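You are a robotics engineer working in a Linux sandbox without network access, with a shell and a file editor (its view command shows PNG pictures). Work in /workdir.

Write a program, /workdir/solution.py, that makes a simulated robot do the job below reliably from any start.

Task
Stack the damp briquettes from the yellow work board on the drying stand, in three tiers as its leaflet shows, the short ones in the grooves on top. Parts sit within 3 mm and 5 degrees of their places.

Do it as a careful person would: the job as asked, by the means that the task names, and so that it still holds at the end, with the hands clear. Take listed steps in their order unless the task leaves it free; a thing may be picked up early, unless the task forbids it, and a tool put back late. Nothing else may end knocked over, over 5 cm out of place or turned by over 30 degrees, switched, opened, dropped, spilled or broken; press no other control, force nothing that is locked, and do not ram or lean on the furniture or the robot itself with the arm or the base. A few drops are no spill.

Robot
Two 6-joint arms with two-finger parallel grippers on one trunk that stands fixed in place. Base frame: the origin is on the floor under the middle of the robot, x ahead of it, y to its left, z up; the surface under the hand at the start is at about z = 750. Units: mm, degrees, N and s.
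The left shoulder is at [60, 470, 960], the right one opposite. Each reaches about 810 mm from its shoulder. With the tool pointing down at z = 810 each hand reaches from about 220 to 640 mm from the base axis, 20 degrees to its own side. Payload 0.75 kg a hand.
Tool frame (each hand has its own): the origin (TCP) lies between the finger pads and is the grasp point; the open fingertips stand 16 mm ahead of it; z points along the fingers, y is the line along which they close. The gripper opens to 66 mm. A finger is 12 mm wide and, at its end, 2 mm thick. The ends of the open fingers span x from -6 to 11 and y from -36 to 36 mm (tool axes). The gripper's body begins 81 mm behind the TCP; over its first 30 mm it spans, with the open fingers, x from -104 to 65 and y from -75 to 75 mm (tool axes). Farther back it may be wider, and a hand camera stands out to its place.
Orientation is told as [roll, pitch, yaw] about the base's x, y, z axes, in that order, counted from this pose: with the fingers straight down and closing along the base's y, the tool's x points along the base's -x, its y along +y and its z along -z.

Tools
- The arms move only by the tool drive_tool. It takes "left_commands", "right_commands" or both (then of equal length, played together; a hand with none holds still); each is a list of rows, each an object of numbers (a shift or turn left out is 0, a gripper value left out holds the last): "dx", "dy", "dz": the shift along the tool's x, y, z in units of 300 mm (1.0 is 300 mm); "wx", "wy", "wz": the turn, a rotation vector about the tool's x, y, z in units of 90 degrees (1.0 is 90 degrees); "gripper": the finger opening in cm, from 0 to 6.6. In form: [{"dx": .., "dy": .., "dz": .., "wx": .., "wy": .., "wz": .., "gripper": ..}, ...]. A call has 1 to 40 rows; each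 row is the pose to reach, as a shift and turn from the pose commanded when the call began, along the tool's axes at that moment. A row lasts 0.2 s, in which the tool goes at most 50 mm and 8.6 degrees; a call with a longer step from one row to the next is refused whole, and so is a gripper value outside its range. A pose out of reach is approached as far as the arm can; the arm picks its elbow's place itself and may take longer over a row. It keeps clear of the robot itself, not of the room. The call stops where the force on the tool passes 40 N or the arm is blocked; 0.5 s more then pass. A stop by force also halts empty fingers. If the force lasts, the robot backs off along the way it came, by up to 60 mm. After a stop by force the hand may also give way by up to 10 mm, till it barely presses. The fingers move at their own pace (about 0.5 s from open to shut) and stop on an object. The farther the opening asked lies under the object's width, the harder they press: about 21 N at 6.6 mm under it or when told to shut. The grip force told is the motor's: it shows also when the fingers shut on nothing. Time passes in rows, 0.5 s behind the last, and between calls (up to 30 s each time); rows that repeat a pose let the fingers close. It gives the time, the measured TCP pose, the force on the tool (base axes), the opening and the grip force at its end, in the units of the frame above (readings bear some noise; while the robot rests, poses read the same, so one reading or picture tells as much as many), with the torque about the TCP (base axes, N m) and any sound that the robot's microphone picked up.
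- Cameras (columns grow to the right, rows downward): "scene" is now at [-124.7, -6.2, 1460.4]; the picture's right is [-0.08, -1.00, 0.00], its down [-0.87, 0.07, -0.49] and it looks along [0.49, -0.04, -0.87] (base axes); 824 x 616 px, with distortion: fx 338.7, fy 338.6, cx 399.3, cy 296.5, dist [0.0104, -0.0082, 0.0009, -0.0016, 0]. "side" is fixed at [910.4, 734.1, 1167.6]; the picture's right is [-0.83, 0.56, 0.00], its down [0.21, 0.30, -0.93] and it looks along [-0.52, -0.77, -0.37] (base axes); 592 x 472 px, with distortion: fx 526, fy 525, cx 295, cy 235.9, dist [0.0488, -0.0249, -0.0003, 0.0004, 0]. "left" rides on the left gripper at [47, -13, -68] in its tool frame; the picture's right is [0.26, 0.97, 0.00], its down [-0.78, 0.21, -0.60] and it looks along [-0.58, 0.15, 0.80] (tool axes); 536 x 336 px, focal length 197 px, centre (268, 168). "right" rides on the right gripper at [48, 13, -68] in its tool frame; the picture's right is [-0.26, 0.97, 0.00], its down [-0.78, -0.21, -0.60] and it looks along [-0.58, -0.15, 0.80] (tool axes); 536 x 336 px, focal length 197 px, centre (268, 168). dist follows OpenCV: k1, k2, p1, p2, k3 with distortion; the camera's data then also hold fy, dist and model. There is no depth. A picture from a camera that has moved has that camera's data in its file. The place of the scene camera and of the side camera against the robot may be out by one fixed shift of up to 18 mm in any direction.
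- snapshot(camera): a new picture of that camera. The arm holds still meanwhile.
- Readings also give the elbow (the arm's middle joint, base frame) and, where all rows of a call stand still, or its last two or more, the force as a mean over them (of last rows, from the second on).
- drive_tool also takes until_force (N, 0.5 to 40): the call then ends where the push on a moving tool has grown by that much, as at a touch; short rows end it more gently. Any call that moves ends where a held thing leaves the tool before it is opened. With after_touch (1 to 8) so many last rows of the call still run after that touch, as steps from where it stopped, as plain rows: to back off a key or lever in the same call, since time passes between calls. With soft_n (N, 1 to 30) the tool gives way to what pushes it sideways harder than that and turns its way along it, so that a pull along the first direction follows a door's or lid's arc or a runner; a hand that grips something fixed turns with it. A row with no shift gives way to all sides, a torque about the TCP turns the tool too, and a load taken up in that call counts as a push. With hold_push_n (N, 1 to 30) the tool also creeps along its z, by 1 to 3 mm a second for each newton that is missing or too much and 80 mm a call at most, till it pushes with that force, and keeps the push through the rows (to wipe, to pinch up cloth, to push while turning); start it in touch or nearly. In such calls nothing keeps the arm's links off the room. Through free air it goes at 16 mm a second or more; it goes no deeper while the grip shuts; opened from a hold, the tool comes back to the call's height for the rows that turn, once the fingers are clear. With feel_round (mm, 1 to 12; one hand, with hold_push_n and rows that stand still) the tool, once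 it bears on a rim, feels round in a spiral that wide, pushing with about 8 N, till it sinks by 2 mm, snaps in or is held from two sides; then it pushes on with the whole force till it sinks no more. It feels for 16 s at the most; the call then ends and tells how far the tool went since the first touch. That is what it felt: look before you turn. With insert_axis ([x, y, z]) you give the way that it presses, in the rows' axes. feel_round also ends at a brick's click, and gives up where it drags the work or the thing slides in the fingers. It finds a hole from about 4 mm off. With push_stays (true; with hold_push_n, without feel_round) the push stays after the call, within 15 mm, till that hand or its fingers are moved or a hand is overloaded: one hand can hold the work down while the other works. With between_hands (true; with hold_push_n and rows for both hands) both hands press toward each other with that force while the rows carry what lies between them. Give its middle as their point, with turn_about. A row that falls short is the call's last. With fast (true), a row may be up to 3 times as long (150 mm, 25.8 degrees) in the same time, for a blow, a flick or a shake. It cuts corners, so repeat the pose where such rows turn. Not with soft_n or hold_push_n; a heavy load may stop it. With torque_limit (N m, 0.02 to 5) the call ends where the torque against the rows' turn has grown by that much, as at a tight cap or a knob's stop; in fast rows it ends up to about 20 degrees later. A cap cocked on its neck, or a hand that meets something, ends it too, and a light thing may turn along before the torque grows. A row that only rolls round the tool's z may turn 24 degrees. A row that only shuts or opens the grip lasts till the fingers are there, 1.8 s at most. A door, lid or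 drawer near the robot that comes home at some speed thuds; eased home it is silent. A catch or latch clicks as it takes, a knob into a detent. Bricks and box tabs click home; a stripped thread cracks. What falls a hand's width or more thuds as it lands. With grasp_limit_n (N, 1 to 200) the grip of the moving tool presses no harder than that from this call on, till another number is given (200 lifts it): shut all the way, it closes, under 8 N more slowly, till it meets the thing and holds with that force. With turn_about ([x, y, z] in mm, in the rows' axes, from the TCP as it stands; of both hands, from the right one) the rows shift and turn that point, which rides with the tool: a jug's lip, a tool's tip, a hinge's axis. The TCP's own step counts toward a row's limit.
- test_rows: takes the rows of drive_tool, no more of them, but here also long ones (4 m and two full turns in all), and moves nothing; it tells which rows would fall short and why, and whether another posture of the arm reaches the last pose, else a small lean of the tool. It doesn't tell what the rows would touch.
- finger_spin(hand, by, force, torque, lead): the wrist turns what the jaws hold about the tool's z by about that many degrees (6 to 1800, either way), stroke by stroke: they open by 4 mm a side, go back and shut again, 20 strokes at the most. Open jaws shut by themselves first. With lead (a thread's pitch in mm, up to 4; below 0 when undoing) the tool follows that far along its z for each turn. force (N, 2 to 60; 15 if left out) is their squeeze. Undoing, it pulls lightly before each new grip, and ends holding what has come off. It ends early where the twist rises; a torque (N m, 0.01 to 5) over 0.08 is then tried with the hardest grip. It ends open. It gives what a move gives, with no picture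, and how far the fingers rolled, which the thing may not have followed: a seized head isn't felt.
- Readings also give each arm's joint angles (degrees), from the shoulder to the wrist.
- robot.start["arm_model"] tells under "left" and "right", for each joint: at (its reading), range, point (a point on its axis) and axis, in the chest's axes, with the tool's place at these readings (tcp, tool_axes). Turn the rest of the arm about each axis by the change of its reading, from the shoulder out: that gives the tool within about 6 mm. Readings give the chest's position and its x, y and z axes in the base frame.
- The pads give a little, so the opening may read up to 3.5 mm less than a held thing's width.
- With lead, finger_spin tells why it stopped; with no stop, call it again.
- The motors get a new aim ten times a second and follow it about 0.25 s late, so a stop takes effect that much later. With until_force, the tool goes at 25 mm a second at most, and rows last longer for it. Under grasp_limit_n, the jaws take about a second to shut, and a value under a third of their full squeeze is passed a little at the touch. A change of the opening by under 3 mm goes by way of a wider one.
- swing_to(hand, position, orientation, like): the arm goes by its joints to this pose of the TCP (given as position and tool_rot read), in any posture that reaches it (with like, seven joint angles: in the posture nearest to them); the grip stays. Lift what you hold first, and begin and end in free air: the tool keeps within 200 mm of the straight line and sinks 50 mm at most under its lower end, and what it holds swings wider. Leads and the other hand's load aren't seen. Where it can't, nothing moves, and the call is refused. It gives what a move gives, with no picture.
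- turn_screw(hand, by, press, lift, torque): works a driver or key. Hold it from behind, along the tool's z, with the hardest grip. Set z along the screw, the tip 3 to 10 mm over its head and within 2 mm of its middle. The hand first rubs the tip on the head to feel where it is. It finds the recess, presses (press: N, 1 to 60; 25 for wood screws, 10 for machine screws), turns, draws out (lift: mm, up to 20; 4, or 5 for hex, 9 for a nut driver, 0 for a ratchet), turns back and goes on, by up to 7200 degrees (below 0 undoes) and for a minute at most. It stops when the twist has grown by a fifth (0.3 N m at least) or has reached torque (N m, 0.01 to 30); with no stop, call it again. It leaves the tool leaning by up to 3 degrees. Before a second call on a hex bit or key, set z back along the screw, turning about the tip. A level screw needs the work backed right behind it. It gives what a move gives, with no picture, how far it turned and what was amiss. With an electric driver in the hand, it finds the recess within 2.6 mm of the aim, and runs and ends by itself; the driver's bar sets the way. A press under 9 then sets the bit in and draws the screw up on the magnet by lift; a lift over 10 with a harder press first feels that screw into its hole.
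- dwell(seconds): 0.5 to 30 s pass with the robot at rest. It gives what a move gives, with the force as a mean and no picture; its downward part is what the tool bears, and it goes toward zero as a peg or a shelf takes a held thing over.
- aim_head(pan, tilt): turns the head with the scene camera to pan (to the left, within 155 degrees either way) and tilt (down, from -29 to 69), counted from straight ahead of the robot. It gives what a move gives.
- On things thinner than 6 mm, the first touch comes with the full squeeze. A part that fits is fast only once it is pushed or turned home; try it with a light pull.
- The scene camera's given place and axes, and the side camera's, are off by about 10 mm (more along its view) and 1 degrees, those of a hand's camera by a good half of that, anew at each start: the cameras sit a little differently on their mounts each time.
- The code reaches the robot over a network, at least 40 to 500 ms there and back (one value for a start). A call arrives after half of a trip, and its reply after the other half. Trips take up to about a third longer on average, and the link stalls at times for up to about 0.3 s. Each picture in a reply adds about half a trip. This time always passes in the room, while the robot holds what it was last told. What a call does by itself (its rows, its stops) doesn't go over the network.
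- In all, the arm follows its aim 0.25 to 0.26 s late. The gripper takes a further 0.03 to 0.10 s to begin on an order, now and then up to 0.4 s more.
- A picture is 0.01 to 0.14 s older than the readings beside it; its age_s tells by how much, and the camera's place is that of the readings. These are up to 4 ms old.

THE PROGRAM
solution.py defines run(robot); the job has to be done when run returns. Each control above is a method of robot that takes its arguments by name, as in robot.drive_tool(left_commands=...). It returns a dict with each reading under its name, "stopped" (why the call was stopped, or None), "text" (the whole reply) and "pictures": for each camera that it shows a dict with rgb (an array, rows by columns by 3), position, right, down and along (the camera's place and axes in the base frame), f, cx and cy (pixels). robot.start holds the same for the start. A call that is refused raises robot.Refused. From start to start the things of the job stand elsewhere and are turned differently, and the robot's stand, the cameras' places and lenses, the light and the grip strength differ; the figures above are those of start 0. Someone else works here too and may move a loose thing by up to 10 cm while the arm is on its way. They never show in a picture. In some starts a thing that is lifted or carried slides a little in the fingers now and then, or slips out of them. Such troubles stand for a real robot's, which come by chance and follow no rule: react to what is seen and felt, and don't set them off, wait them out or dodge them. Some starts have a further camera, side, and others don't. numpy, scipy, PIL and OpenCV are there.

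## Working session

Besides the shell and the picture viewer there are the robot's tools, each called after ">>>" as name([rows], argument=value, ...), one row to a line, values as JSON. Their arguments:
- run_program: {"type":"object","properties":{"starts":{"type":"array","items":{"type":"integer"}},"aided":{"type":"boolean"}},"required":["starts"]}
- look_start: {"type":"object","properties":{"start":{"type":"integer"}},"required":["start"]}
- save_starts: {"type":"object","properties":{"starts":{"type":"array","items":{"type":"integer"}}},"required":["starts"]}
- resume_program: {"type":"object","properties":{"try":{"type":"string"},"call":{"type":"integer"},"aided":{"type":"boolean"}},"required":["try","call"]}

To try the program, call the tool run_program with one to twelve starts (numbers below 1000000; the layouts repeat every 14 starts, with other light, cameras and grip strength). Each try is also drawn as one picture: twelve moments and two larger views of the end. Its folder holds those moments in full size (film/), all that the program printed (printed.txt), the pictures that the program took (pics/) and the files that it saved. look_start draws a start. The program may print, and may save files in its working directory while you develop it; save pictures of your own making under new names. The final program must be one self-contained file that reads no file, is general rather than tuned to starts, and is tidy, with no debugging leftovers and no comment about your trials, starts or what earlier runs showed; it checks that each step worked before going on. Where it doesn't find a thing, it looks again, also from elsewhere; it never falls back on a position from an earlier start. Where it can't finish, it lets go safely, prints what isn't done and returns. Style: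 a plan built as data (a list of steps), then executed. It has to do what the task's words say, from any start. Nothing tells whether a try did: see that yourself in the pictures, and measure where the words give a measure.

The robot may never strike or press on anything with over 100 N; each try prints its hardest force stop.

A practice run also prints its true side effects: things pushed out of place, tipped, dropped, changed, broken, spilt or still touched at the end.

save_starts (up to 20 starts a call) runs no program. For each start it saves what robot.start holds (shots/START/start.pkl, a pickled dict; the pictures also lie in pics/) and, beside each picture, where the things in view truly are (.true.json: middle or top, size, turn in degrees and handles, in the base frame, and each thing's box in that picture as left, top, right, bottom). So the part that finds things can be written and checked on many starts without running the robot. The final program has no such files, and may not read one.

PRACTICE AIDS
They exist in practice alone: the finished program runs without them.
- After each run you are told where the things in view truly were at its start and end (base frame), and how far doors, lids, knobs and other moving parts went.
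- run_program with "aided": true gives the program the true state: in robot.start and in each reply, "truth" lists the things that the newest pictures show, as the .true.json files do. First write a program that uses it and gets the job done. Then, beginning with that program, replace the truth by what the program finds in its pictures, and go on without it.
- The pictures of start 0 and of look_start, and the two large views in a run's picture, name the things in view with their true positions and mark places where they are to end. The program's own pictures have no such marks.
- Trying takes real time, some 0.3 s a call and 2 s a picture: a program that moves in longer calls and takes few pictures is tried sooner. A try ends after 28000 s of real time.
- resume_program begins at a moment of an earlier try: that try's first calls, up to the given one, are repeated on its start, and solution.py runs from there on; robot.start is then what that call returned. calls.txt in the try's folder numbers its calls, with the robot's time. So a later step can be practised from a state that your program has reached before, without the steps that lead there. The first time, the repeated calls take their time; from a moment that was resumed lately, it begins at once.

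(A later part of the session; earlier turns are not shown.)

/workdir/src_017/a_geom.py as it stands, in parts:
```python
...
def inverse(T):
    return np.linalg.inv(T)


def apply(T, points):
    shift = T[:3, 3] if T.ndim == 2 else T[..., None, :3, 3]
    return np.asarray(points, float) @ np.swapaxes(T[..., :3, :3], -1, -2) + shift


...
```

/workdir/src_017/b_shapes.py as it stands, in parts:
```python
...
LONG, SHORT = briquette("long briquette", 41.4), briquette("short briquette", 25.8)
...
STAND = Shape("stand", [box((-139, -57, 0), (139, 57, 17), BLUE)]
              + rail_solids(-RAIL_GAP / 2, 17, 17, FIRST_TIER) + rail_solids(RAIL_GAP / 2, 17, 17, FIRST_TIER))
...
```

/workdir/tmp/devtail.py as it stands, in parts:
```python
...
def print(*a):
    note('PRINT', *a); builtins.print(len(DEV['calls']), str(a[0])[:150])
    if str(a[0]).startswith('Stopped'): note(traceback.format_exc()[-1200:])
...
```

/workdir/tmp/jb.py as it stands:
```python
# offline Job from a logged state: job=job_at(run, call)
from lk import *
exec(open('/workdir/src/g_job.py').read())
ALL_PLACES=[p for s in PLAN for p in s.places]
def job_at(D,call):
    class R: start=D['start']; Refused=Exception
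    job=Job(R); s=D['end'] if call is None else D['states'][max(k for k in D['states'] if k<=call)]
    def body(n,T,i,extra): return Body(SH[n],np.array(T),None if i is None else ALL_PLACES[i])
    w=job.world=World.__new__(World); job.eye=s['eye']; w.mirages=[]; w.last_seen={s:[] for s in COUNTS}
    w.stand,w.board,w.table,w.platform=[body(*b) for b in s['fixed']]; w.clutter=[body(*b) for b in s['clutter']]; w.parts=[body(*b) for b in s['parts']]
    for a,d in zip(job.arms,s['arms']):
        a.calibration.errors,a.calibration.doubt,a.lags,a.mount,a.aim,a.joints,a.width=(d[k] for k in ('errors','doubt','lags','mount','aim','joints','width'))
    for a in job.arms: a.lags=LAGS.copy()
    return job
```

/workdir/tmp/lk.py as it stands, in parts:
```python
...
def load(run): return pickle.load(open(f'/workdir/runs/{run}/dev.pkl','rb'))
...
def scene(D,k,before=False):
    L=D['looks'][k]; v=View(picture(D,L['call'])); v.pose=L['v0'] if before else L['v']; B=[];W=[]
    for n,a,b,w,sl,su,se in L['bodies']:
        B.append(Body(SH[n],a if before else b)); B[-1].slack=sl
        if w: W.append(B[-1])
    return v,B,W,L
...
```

View /workdir/tmp/m1.png

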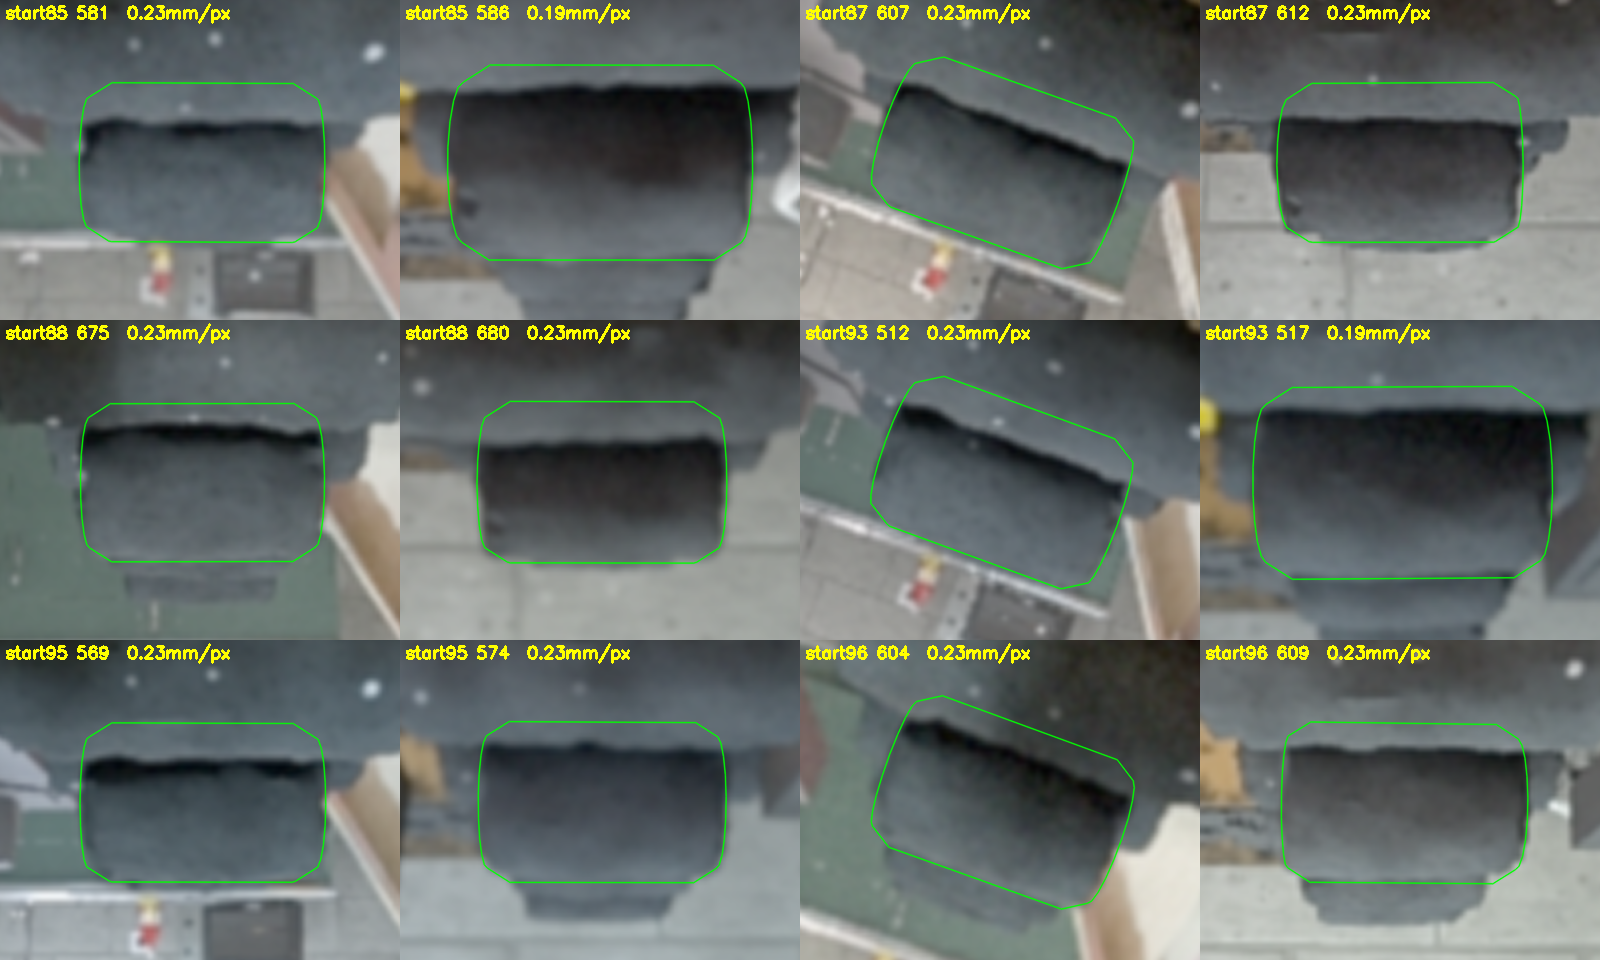

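```bash
cd /workdir/runs; awk '$1>=544 && $1<=570' 017_start87/log.txt | grep -v drive | cut -c1-170; echo; awk '$1>=487 && $1<=503' 017_start95/log.txt | grep -v drive| cut -c1-170; cd ../tmp; export OMP_NUM_THREADS=1; python3 - <<'E'
from jb import *
for run,c in (('017_start87',554),('017_start95',497)):
    D=load(run); k=[i for i,L in enumerate(D['looks']) if L['call']==c][-1]; v,B,W,L=scene(D,k); S=[b for b in B if b.shape is STAND][0].pose
    print(k,[(apply(inverse(S),b.at).round(1),(inverse(S)@b.pose)[:3,0].round(3)) for b in B if b.shape is SHORT])
E
```

```text
544 920   fit#366 step 0.0 0.1 0.1 -0.0 0.0 0.0 | bo100/41 0.0s
544 920    inhand 80/51 at 247.7 -57.5 49.3 | 3.7 -0.0 6.1 axis 0.001 -1.000 -0.000 up -0.21 0.00 -0.98 w 54.2
544 920 PUT left short 328 206 940 hd 1 place z -0.00 0.05 -1.00 grip -0.0 2.4 6.7 q -48 18 93 5 70 46
546 925   fit#368 step 0.1 -0.1 -0.3 -0.0 -0.0 -0.1 | st76/14 bo100/78 RA98/51 RA89/21 LO100/11 LO89/77 LO100/20 SH78/11 LO87/15 SH98/20 0.4s
546 925    inhand 80/51 at -54.4 1.7 211.0 | 3.7 -0.0 6.1 axis 0.001 -1.000 -0.000 up -0.21 0.00 -0.98 w 54.2
551 930   fit#369 step -0.1 0.1 -0.1 0.0 -0.0 -0.0 | st85/15 bo100/64 RA95/37 RA95/8 RA80/16 LO88/16 LO95/20 LO87/54 LO100/9 SH97/14 LO79/19 SH98/22 0.2s
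551 930    inhand 80/51 at -53.6 -0.1 183.4 | 3.7 -0.0 6.1 axis 0.001 -1.000 -0.000 up -0.21 0.00 -0.98 w 54.2
552 932    grip (62.2,) 62.4 0.0
554 934   fit#370 step 0.2 0.1 -0.1 0.0 -0.0 -0.0 | st87/15 bo100/92 RA99/37 RA60/9 LO97/30 LO96/28 LO91/69 LO100/23 SH83/21 sh46/33 SH94/20 0.4s
554 934 PRINT outer grooves: the short briquette does not sit in its place
555 938 SCENE
556 938 SURVEY [0, 1, 0] cpu 120
556 938 TAKE left short 328 205 940 hd -179  z -0.00 -0.00 -1.00 grip 0.0 3.8 6.0 q -46 16 96 2 68 -131
558 943   fit#372 step 0.1 -0.1 -0.0 -0.1 0.0 0.0 | bo100/44 RA100/34 RA100/21 LO97/29 LO97/38 SH80/17 sh78/24 0.2s
560 946   fit#377 step 0.0 -0.1 0.0 0.0 0.0 0.0 | bo100/41 RA97/29 RA100/22 LO100/23 LO97/35 sh65/19 0.3s
563 951    grip (0, 16) 54.2 16.1
565 952   fit#378 step -0.2 0.2 -0.1 -0.0 0.0 -0.0 | bo100/37 RA87/11 RA97/11 LO100/37 LO95/8 0.2s
565 952    inhand 93/27 at -54.2 -0.6 211.6 | 3.8 0.0 6.0 axis -0.000 -1.000 0.000 up 0.00 0.00 -1.00 w 54.2
567 955   fit#380 step 0.0 0.1 -0.1 -0.0 0.0 -0.0 | bo98/42 RA100/8 RA91/13 LO93/40 LO88/24 SH76/8 0.2s
567 955    inhand 76/10 at -54.6 -1.9 262.1 | 3.8 0.0 6.0 axis -0.000 -1.000 0.000 up 0.00 0.00 -1.00 w 54.2
567 955 PUT left short 328 206 940 hd 1 place z 0.01 -0.26 -0.97 grip 0.0 3.8 6.0 q -39 10 105 -12 56 -117
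569 957   fit#382 step 0.1 -0.1 0.1 0.0 0.0 0.0 | bo100/47 RA97/33 RA98/18 LO100/22 SH67/11 0.3s
569 957    inhand 93/29 at -53.7 -0.1 208.5 | 3.8 0.0 6.0 axis -0.000 -1.000 0.000 up -0.00 0.00 -1.00 w 54.2
569 957 PRINT outer grooves: it is not clear how the short briquette sits in the hand
570 962 SCENE

489 831   fit#320 step 0.3 0.0 -0.2 0.0 0.0 -0.0 | bo100/87 RA96/47 RA100/47 LO83/30 LO100/21 LO100/10 LO100/30 SH56/28 0.6s
489 831    inhand 96/54 at 53.8 0.3 210.8 | 3.8 -0.0 6.3 axis 0.002 -1.000 0.000 up -0.21 -0.00 -0.98 w 54.3
494 837   fit#321 step -0.1 -0.0 -0.0 -0.0 -0.0 -0.0 | bo100/53 RA97/43 RA97/43 LO100/27 LO100/23 LO100/8 SH59/17 0.4s
494 837    inhand 96/54 at 54.5 -0.1 182.8 | 3.8 -0.0 6.3 axis 0.002 -1.000 0.000 up -0.21 -0.00 -0.98 w 54.3
495 838    grip (62.3,) 62.4 0.0
497 840   fit#322 step 0.2 0.0 0.0 0.0 0.1 0.0 | st100/12 bo100/91 RA94/46 RA97/46 LO81/36 LO100/28 LO94/17 sh71/32 SH72/21 0.5s
497 840 PRINT outer grooves: the short briquette does not sit in its place
499 848 SCENE
500 848 SURVEY [0, 2, 0] cpu 118
500 848 TAKE left short 308 100 939 hd 179  z 0.01 0.21 -0.98 grip 0.0 5.0 5.1 q -58 40 61 6 90 32
503 855   fit#324 step 0.1 -0.0 -0.2 0.0 -0.0 0.0 | st100/10 bo100/139 RA97/34 RA100/37 LO97/54 LO95/38 sh86/31 SH98/21 0.4s
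370 [(array([ -1.3,  -0.2, 182.1]), array([ 0.01, -1.  ,  0.  ])), (array([-52.1,   0. , 182.9]), array([ 0.03, -1.  ,  0.01])), (array([ 52.5,   0.1, 180.9]), array([-0.02, -1.  ,  0.  ]))]
322 [(array([377.5, -64.9,   8.4]), array([-1.  ,  0.07, -0.  ])), (array([ 58.8,   0.2, 180.5]), array([-0.01, -1.  , -0.01])), (array([ -0.1,   0.2, 179.9]), array([-0.01, -1.  , -0.  ]))]
```

```bash
cd /workdir && cat build.py && python3 build.py final && wc solution.py && sed -n 1,400p solution.py
```

```text
import sys,glob
src='\n\n'.join(open(f).read().strip('\n')+'\n' for f in ['src/%s.py'%m for m in ('a_geom','b_shapes','c_view','c2_search','d_arm','e_world','f_plan','g_job')])
if 'final' not in sys.argv:
    src+=open('tmp/devtail.py').read()
    for a in sys.argv[1:]: src+='\n'+open(a).read()
open('solution.py','w').write(src); compile(src,'solution.py','exec'); print(src.count('\n'),'lines')
1804 lines
 1804 11511 93780 solution.py
import contextlib
import itertools
from collections import namedtuple

import cv2
import numpy as np
from scipy.spatial.transform import Rotation


class Trouble(Exception):
    """Something did not work out."""


class Slid(Trouble):
    """A held part may have slid in the fingers, and has to be set down and gripped anew."""


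# ---------------------------------------------------------------- poses (4 x 4, or arrays of them; mm and degrees)

X, Y, Z = np.eye(3)
DOWN = np.diag([-1.0, 1.0, -1.0])     # the tool's axes with the fingers straight down


def pose(position=(0, 0, 0), axes=np.eye(3)):
    position = np.asarray(position, float)
    T = np.zeros(np.broadcast_shapes(position.shape[:-1], axes.shape[:-2]) + (4, 4))
    T[..., :3, :3], T[..., :3, 3], T[..., 3, 3] = axes, position, 1
    return T


def turn(axis, degrees):
    vector = np.asarray(axis, float) * np.asarray(degrees, float)[..., None]
    return Rotation.from_rotvec(vector.reshape(-1, 3), degrees=True).as_matrix().reshape(*vector.shape, 3)


def turned(axis, degrees):
    return pose(axes=turn(axis, degrees))


def turn_of(axes):
    """The rotation vector of a rotation matrix, in degrees."""
    return Rotation.from_matrix(axes.reshape(-1, 3, 3)).as_rotvec(degrees=True).reshape(axes.shape[:-1])


def inverse(T):
    return np.linalg.inv(T)


def apply(T, points):
    shift = T[:3, 3] if T.ndim == 2 else T[..., None, :3, 3]
    return np.asarray(points, float) @ np.swapaxes(T[..., :3, :3], -1, -2) + shift


def shifted(T, by):
    return pose(T[..., :3, 3] + by, T[..., :3, :3])


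def step_pose(step):
    """The pose of a step: a shift in mm and a rotation vector in degrees."""
    return pose(step[..., :3], turn(step[..., 3:], 1))


def step_of(T):
    return np.concatenate([T[..., :3, 3], turn_of(T[..., :3, :3])], -1)


def step_between(A, B):
    """The step from pose A to pose B, along the world's axes."""
    return step_of(pose(B[..., :3, 3] - A[..., :3, 3], B[..., :3, :3] @ np.swapaxes(A[..., :3, :3], -1, -2)))


def unit(v):
    return v / (np.linalg.norm(v, axis=-1, keepdims=True) + 1e-12)


def size(v):
    return float(np.linalg.norm(v))


def heading(T):
    """The direction of a pose's x axis seen from above, in degrees."""
    return float(np.degrees(np.arctan2(T[1, 0], T[0, 0])))


def levelled(T):
    """The pose rolled about its x axis till its y axis is level."""
    across = unit(np.cross(Z, T[:3, 0]))
    return pose(T[:3, 3], np.c_[T[:3, 0], across, np.cross(T[:3, 0], across)])


# ---------------------------------------------------------------- shapes

NOTHING, WOOD, PEG, BLUE, COAL, YELLOW, ORANGE, FINGER, WHITE = range(9)


class Solid:
    """A convex piece, lofted through rings of corners, with points along its edges."""

    def __init__(self, rings, material, smooth=False, spacing=2.5):
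        rings = np.asarray(rings, float)
        levels, n = rings.shape[:2]
        self.material, self.corners = material, rings.reshape(-1, 3)
        middle = self.corners.mean(0)

        def plane(face):
            centre = face.mean(0)
            normal = unit(np.cross(face - centre, np.roll(face, -1, 0) - centre).sum(0))
            normal *= np.sign(normal @ (centre - middle))
            return np.r_[normal, normal @ centre]

        caps = [plane(rings[0]), plane(rings[-1])]
        sides = [[plane(np.array([rings[k, i - 1], rings[k, i], rings[k + 1, i], rings[k + 1, i - 1]]))
                  for i in range(n)] for k in range(levels - 1)]
        self.planes = np.array(caps + sum(sides, []))
        bands = [[caps[0]] * n] + sides + [[caps[1]] * n]
        edges = [(rings[k, i - 1], rings[k, i], bands[k][i], bands[k + 1][i])
                 for k in range(levels) for i in range(n)]
        edges += [(rings[k, i], rings[k + 1, i], sides[k][i], sides[k][(i + 1) % n])
                  for k in range(levels - 1) for i in range(n)]
        rows = []
        for a, b, left, right in edges:
            count = max(1, int(size(b - a) / spacing + 0.37))
            rows += [np.r_[a + (b - a) * (j + 0.5) / count, unit(b - a), left[:3], right[:3], smooth]
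                     for j in range(count)]
        self.edges = np.array(rows)

    def hit(self, origin, rays):
        """How far along each ray the piece begins (inf for a miss), and on which face."""
        toward = rays @ self.planes[:, :3].T
        reach = (self.planes[:, 3] - self.planes[:, :3] @ origin) / np.where(toward == 0, 1e-12, toward)
        entries = np.where(toward < 0, reach, -np.inf)
        face, enter = entries.argmax(1), entries.max(1)
        leave = np.where(toward >= 0, reach, np.inf).min(1)
        return np.where((enter < leave) & (enter > 0), enter, np.inf), face

    def distance(self, points):
        """A lower bound of each point's distance from the piece, below zero inside it."""
        return (points @ self.planes[:, :3].T - self.planes[:, 3]).max(1)


def box(low, high, material, spacing=2.5):
    (a, b, c), (d, e, f) = low, high
    return Solid([[(a, b, z), (d, b, z), (d, e, z), (a, e, z)] for z in (c, f)], material, spacing=spacing)


def lathe(profile, material, place, n):
    """A round piece about the z axis of place, from (height, radius) pairs."""
    angles = (np.arange(n) + 0.5) * 2 * np.pi / n
    rings = [apply(place, np.c_[r * np.cos(angles), r * np.sin(angles), np.full(n, z)]) for z, r in profile]
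    return Solid(rings, material, smooth=True)


class Shape:
    def __init__(self, name, solids):
        self.name, self.solids = name, solids
        self.edges = np.vstack([s.edges for s in solids])
        self.corners = np.vstack([s.corners for s in solids])
        self.hull = box(self.corners.min(0) - 0.1, self.corners.max(0) + 0.1, NOTHING, spacing=1e4)
        self.probes = self.edges[::1 + len(self.edges) // 150, :3]


class Body:
    """A shape at a pose. Slack is how far a fit may move it: mm along its own axes, degrees about its pivot."""

    def __init__(self, shape, T, place=None):
        self.shape, self.pose, self.slack, self.pivot = shape, T, None, pose()
        self.support, self.seen = 0.0, 0
        self.place = place     # for a stacked part, its place on the stand
        self.twins = []        # other poses in which it would look much the same from afar

    @property
    def at(self):
        return self.pose[:3, 3]


def gaps(points, bodies, radii=0.0, enough=40.0):
    """How far each ball is from the nearest of these bodies, up to enough."""
    nearest, radii = np.full(len(points), enough), np.broadcast_to(radii, len(points))
    for body in bodies:
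        local = (points - body.at) @ body.pose[:3, :3]
        near = np.flatnonzero(body.shape.hull.distance(local) - radii < nearest)
        for solid in body.shape.solids if len(near) else ():
            nearest[near] = np.minimum(nearest[near], solid.distance(local[near]) - radii[near])
    return nearest


# ---------------------------------------------------------------- the things of the job (mm)
# A part's x axis runs along its length. A briquette's origin is its middle, a rail's is level with its feet.

TABLE_TOP, BOARD_TOP = 750.0, 759.0     # these two heights define the program's world frame
BOARD_HALF = np.array([174.5, 329.5])
RADIUS, NOTCH_PITCH, RAIL_GAP, FIRST_TIER, TIER, PEG_AT = 17.5, 54.0, 56.0, 28.0, 56.0, 121.0


def rail_solids(y, foot, under, top):
    """Two legs with pegs, and between them a beam with teeth."""
    solids = [box((-108, y - 7, under), (108, y + 7, top), WOOD)]
    teeth = [((x - 18.8, 0), (x + 18.8, 0), (x, 13.8)) for x in (-NOTCH_PITCH, 0, NOTCH_PITCH)]
    for end in (-1, 1):
        x = end * PEG_AT
        solids += [box((x - 13, y - 13, foot), (x + 13, y + 13, top), WOOD),
                   lathe([(0, 5.3), (11.6, 5.3), (14.9, 3.1)], PEG, pose((x, y, top)), 12)]
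        teeth.append(((end * 89, 0), (end * 104.4, 0), (end * 104.4, 10.9)))
    return solids + [Solid([[(x, y + face, top + z) for x, z in tooth] for face in (-7, 7)], WOOD) for tooth in teeth]


def briquette(name, half):
    profile = [(-half, 15), (5.1 - half, 18.2), (half - 5.1, 18.2), (half, 15)]
    return Shape(name, [lathe(profile, COAL, turned(Y, 90), 20)])


def finger(side):
    """A finger in the tool's axes, with its pad at y = 0. Only its first piece is exact."""
    def ring(z, back, front, inner, outer):
        return [(front, side * inner, z), (back, side * inner, z), (back, side * outer, z), (front, side * outer, z)]

    tip, waist = ring(16, -1.1, 8.7, -0.1, 1.4), ring(-14, -12.2, 14.8, 3, 14.3)
    knee, root = ring(-38, -23, 22, 6, 30), ring(-81, -42, 22, 11, 62)
    return Shape("finger", [Solid([tip, waist], FINGER, spacing=1), Solid([waist, knee], FINGER, spacing=1e3),
                            Solid([knee, root], FINGER, spacing=1e3)])


LONG, SHORT = briquette("long briquette", 41.4), briquette("short briquette", 25.8)
RAIL = Shape("rail", rail_solids(0, 0, 45, TIER))
STAND = Shape("stand", [box((-139, -57, 0), (139, 57, 17), BLUE)]
              + rail_solids(-RAIL_GAP / 2, 17, 17, FIRST_TIER) + rail_solids(RAIL_GAP / 2, 17, 17, FIRST_TIER))
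BOARD = Shape("board", [box((*-BOARD_HALF, TABLE_TOP - BOARD_TOP), (*BOARD_HALF, 0), YELLOW, spacing=5)])
TABLE = Shape("table", [box((0, -900, -300), (1000, 900, 0), ORANGE, spacing=1e4)])
LEAFLET = Shape("leaflet", [box((0, -214, 0), (191, 214, 4), NOTHING, spacing=1e4),
                            Solid([[(0, y, 0), (25, y, 0), (158, y, 268), (151, y, 268)] for y in (-214, 214)],
                                  NOTHING, spacing=1e4)])
BIN = Shape("bin", [box((-220, -160, 0), (240, 160, 100), NOTHING, spacing=1e4)])
PLATFORM = Shape("robot's platform", [box((-400, -700, 700), (170, 700, 850), NOTHING, spacing=1e4)])
FINGERS = {side: finger(side) for side in (-1, 1)}


# ---------------------------------------------------------------- pictures, and fitting shapes to them

TINT = np.array([(0, 0), (0.05, 0.13), (0.19, 0.12), (-0.11, -0.20), (-0.02, -0.01),    # each material's
                 (0.07, 0.28), (0.40, 0.11), (0.02, 0.0)])                              # (r - g, g - b) / brightness


def tint_of(rgb):
    total = rgb.sum(-1, keepdims=True) + 25
    return (rgb[..., :2] - rgb[..., 1:]) / total


class View:
    """A picture without distortion, and the pose of its camera (x right, y down, z ahead)."""

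    def __init__(self, picture):
        rgb = np.asarray(picture["rgb"], np.float32)
        self.f = np.array([picture["f"], picture.get("fy", picture["f"])], float)
        self.centre = np.array([picture["cx"], picture["cy"]], float) - 0.5
        if picture.get("dist") is not None:
            K = np.array([[self.f[0], 0, self.centre[0]], [0, self.f[1], self.centre[1]], [0, 0, 1]])
            rgb = cv2.undistort(rgb, K, np.asarray(picture["dist"], float))
        self.rgb = cv2.GaussianBlur(rgb, (0, 0), 0.7)
        self.limits, self.white = np.array(rgb.shape[1::-1]) - 1, np.percentile(self.rgb.max(-1), 90)
        axes = Rotation.from_matrix(np.array([picture[k] for k in ("right", "down", "along")]).T)
        self.pose = pose(picture["position"], axes.as_matrix())

    def project(self, points):
        local = apply(inverse(self.pose), points)
        return local[..., :2] / np.maximum(local[..., 2:], 1.0) * self.f + self.centre

    def rays(self, pixels):
        flat = (np.asarray(pixels, float) - self.centre) / self.f
        return unit(np.c_[flat, np.ones(len(flat))]) @ self.pose[:3, :3].T

    def shows(self, pixels, border=0):
        return ((pixels >= border) & (pixels <= self.limits - border)).all(-1)

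    def sample(self, image, pixels):
        if not pixels.size:
            return np.zeros(pixels.shape[:-1] + image.shape[2:])
        pixels = pixels.astype(np.float32)
        return cv2.remap(image, pixels[..., 0], pixels[..., 1], cv2.INTER_LINEAR, borderMode=cv2.BORDER_REPLICATE)

    def onto(self, pixels, height):
        """The points at that height which show at these pixels."""
        rays = self.rays(pixels)
        return self.pose[:3, 3] + rays * (height - self.pose[2, 3]) / rays[:, 2:]

    def likeness(self, material):
        """For each pixel, from -1 to 1: does it show this material? WHITE and COAL differ in brightness."""
        tint, light = tint_of(self.rgb), self.rgb.max(-1) / self.white
        rivals = {BLUE, YELLOW, ORANGE} if material == COAL else {BLUE, YELLOW, ORANGE, WOOD, COAL}
        own = COAL if material == WHITE else material
        gaps = [np.linalg.norm(tint - TINT[m], axis=-1) for m in [own] + list(rivals - {own})]
        like = np.clip((np.min(gaps[1:], axis=0) - gaps[0]) / 0.04 + (material == COAL) * 0.8, -1, 1)
        if own == COAL:
            like = np.minimum(like, np.clip((light - 0.5) * (12 if material == WHITE else -12), -1, 1))
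        return like.astype(np.float32)

    def outline(self, shape, place, border=4):
        """The patch of pixels that a shape would cover, and the column and row where the patch begins."""
        pieces = [np.clip(self.project(apply(place, s.corners)), -600, 1400) for s in shape.solids]
        low = np.floor(np.vstack(pieces).min(0)).astype(int) - border
        patch = np.zeros(np.ceil(np.vstack(pieces).max(0) - low).astype(int)[::-1] + border + 1, np.uint8)
        for corners in pieces:
            cv2.fillConvexPoly(patch, cv2.convexHull(np.round((corners - low) * 8).astype(np.int32)), 1, shift=3)
        return cv2.erode(patch, np.ones((2, 2), np.uint8)), low

    def cast(self, bodies, pixels):
        """What the bodies would show at these pixels: distance, material, face normal, body number."""
        rays, n = self.rays(pixels), len(pixels)
        distance, material = np.full(n, np.inf), np.zeros(n, int)
        normal, owner = np.zeros((n, 3)), np.full(n, -1)
        for number, body in enumerate(bodies):
            axes = body.pose[:3, :3]
            origin, local = (self.pose[:3, 3] - body.at) @ axes, rays @ axes
            hull = body.shape.hull
            near = np.arange(n)
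            if hull.distance(origin[None])[0] > 0:
                near = np.flatnonzero(hull.hit(origin, local)[0] < distance)
            for solid in body.shape.solids if len(near) else ():
                reach, face = solid.hit(origin, local[near])
                first = reach < distance[near]
                i = near[first]
                distance[i], material[i], owner[i] = reach[first], solid.material, number
                normal[i] = solid.planes[face[first], :3] @ axes.T
        return distance, material, normal, owner


Edges = namedtuple("Edges", "body row point pixel across sides")


def visible_edges(view, bodies, wanted, pitch=4):
    """Points on those edges of the wanted bodies that should show in the picture."""
    eye, found = view.pose[:3, 3], []
    for number, body in enumerate(bodies):
        if body not in wanted:
            continue
        edges = body.shape.edges
        sight = apply(inverse(body.pose), eye) - edges[:, :3]
        left, right = (sight * edges[:, 6:9]).sum(1) > 0, (sight * edges[:, 9:12]).sum(1) > 0
        rows = np.flatnonzero(np.where(edges[:, 12] > 0, left != right, left | right))
        points = apply(body.pose, edges[rows, :3])
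        pixels = view.project(points)
        along = view.project(points + 0.5 * edges[rows, 3:6] @ body.pose[:3, :3].T) - pixels
        across = unit(along)[:, ::-1] * (1, -1)
        good = view.shows(pixels, 3) & ((points - eye) @ view.pose[:3, 2] > 15)
        slant = np.round(np.arctan2(along[:, 1], along[:, 0]) % np.pi / 0.8)
        cells = np.round(pixels / pitch) @ (8.0, 8000.0) + slant
        keep = np.flatnonzero(good)[np.unique(cells[good], return_index=True)[1]]
        found.append((np.full(len(keep), number), rows[keep], points[keep], pixels[keep], across[keep]))
    number, rows, points, pixels, across = (np.concatenate(column) for column in zip(*found))
    probes = pixels[:, None] + across[:, None] * np.array([-2.5, -0.6, 0.6, 2.5])[:, None]
    distance, material, normal, owner = (a.reshape(len(pixels), 4, *a.shape[1:])
                                         for a in view.cast(bodies, probes.reshape(-1, 2)))
    own_distance = np.linalg.norm(points - eye, axis=1)[:, None]
    hidden = (distance < own_distance - 8 - own_distance / 50)[:, 1:3]
    own = ((owner == number[:, None])[:, 1:3] & ~hidden).any(1) & ~hidden.any(1)
    plain = (material[:, 0] == material[:, 1]) & (material[:, 2] == material[:, 3])
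    sides = material[:, 1:3]
    faint = (sides == WOOD).all(1) & ((normal[:, 1] * normal[:, 2]).sum(1) < 0.9)
    faint |= (sides == COAL).all(1) & (owner[:, 1] != owner[:, 2])
    lit = view.sample(view.rgb, probes).max((1, 2)) > view.white / 12
    of_finger = np.array([b.shape.solids[0].material == FINGER for b in bodies])[number]
    usable = np.where(of_finger, (sides == FINGER).any(1), ~np.isin(sides, (NOTHING, FINGER)).any(1))
    keep = own & plain & usable & lit & ((sides[:, 0] != sides[:, 1]) | faint)
    return Edges(number[keep], rows[keep], points[keep], pixels[keep], across[keep], sides[keep])


def edge_evidence(view, edges, span):
    """Across each edge point: how much each pixel looks like that edge, and where the edge then lies."""
    offsets = np.arange(-span - 3, span + 4)
    pixels = edges.pixel[:, None] + edges.across[:, None] * offsets[:, None]
    rgb = view.sample(view.rgb, pixels)
    tint = tint_of(rgb)

    def rise(a):
        return (a[:, 4:-2] + a[:, 5:-1] - a[:, 2:-4] - a[:, 1:-5]) / 2

    before, after = edges.sides.T
    expected = TINT[after] - TINT[before]
    strength = (rise(tint) * expected[:, None]).sum(-1) / ((expected ** 2).sum(1)[:, None] + 1e-9)
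    middle = (tint[:, 5:-1] + tint[:, 1:-5] - (TINT[after] + TINT[before])[:, None]) / 2
    strength *= np.exp(-(middle ** 2).sum(-1) / (2 * 0.11 ** 2))
    any_change = np.minimum(np.hypot(rise(np.log(rgb.sum(-1) + 30)) * 1.5, np.linalg.norm(rise(tint), axis=-1) * 3), 0.35)
    strength = np.maximum(strength, any_change * ((before == after) | (before == WOOD) | (after == WOOD))[:, None])
    light = rgb.max(-1) / view.white + 0.01
    coloured = np.linalg.norm(tint - TINT[COAL], axis=-1) / (0.075 + 0.008 / light)
    for material, unlike in ((COAL, np.maximum(coloured, light / 0.55)), (FINGER, (light / 0.42) ** 2)):
        outward = (before == material) * 1.0 - (after == material)
        change = rise(np.log(unlike.clip(0.6, 1.8))) * outward[:, None]
        strength[outward != 0] = np.maximum(change, strength * (material == COAL))[outward != 0]
    strength = np.tanh(np.maximum(strength, 0) * 1.5) * view.shows(pixels, 1)[:, 3:-3]

    contrast = rgb[:, 6:] - rgb[:, :-6]
    slopes = np.stack([((rgb[:, k + 1:rgb.shape[1] - 5 + k] - rgb[:, k:rgb.shape[1] - 6 + k]) * contrast).sum(-1)
                       for k in range(6)], -1)
    slopes = np.maximum(slopes, 0) ** 2 + 1e-6
    exact = offsets[3:-3] + slopes @ (np.arange(6) - 2.5) / slopes.sum(-1)
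    return strength, exact


def pixel_rates(view, edges, frame):
    """How far each edge point moves across itself for each mm and degree of a step in that frame."""
```

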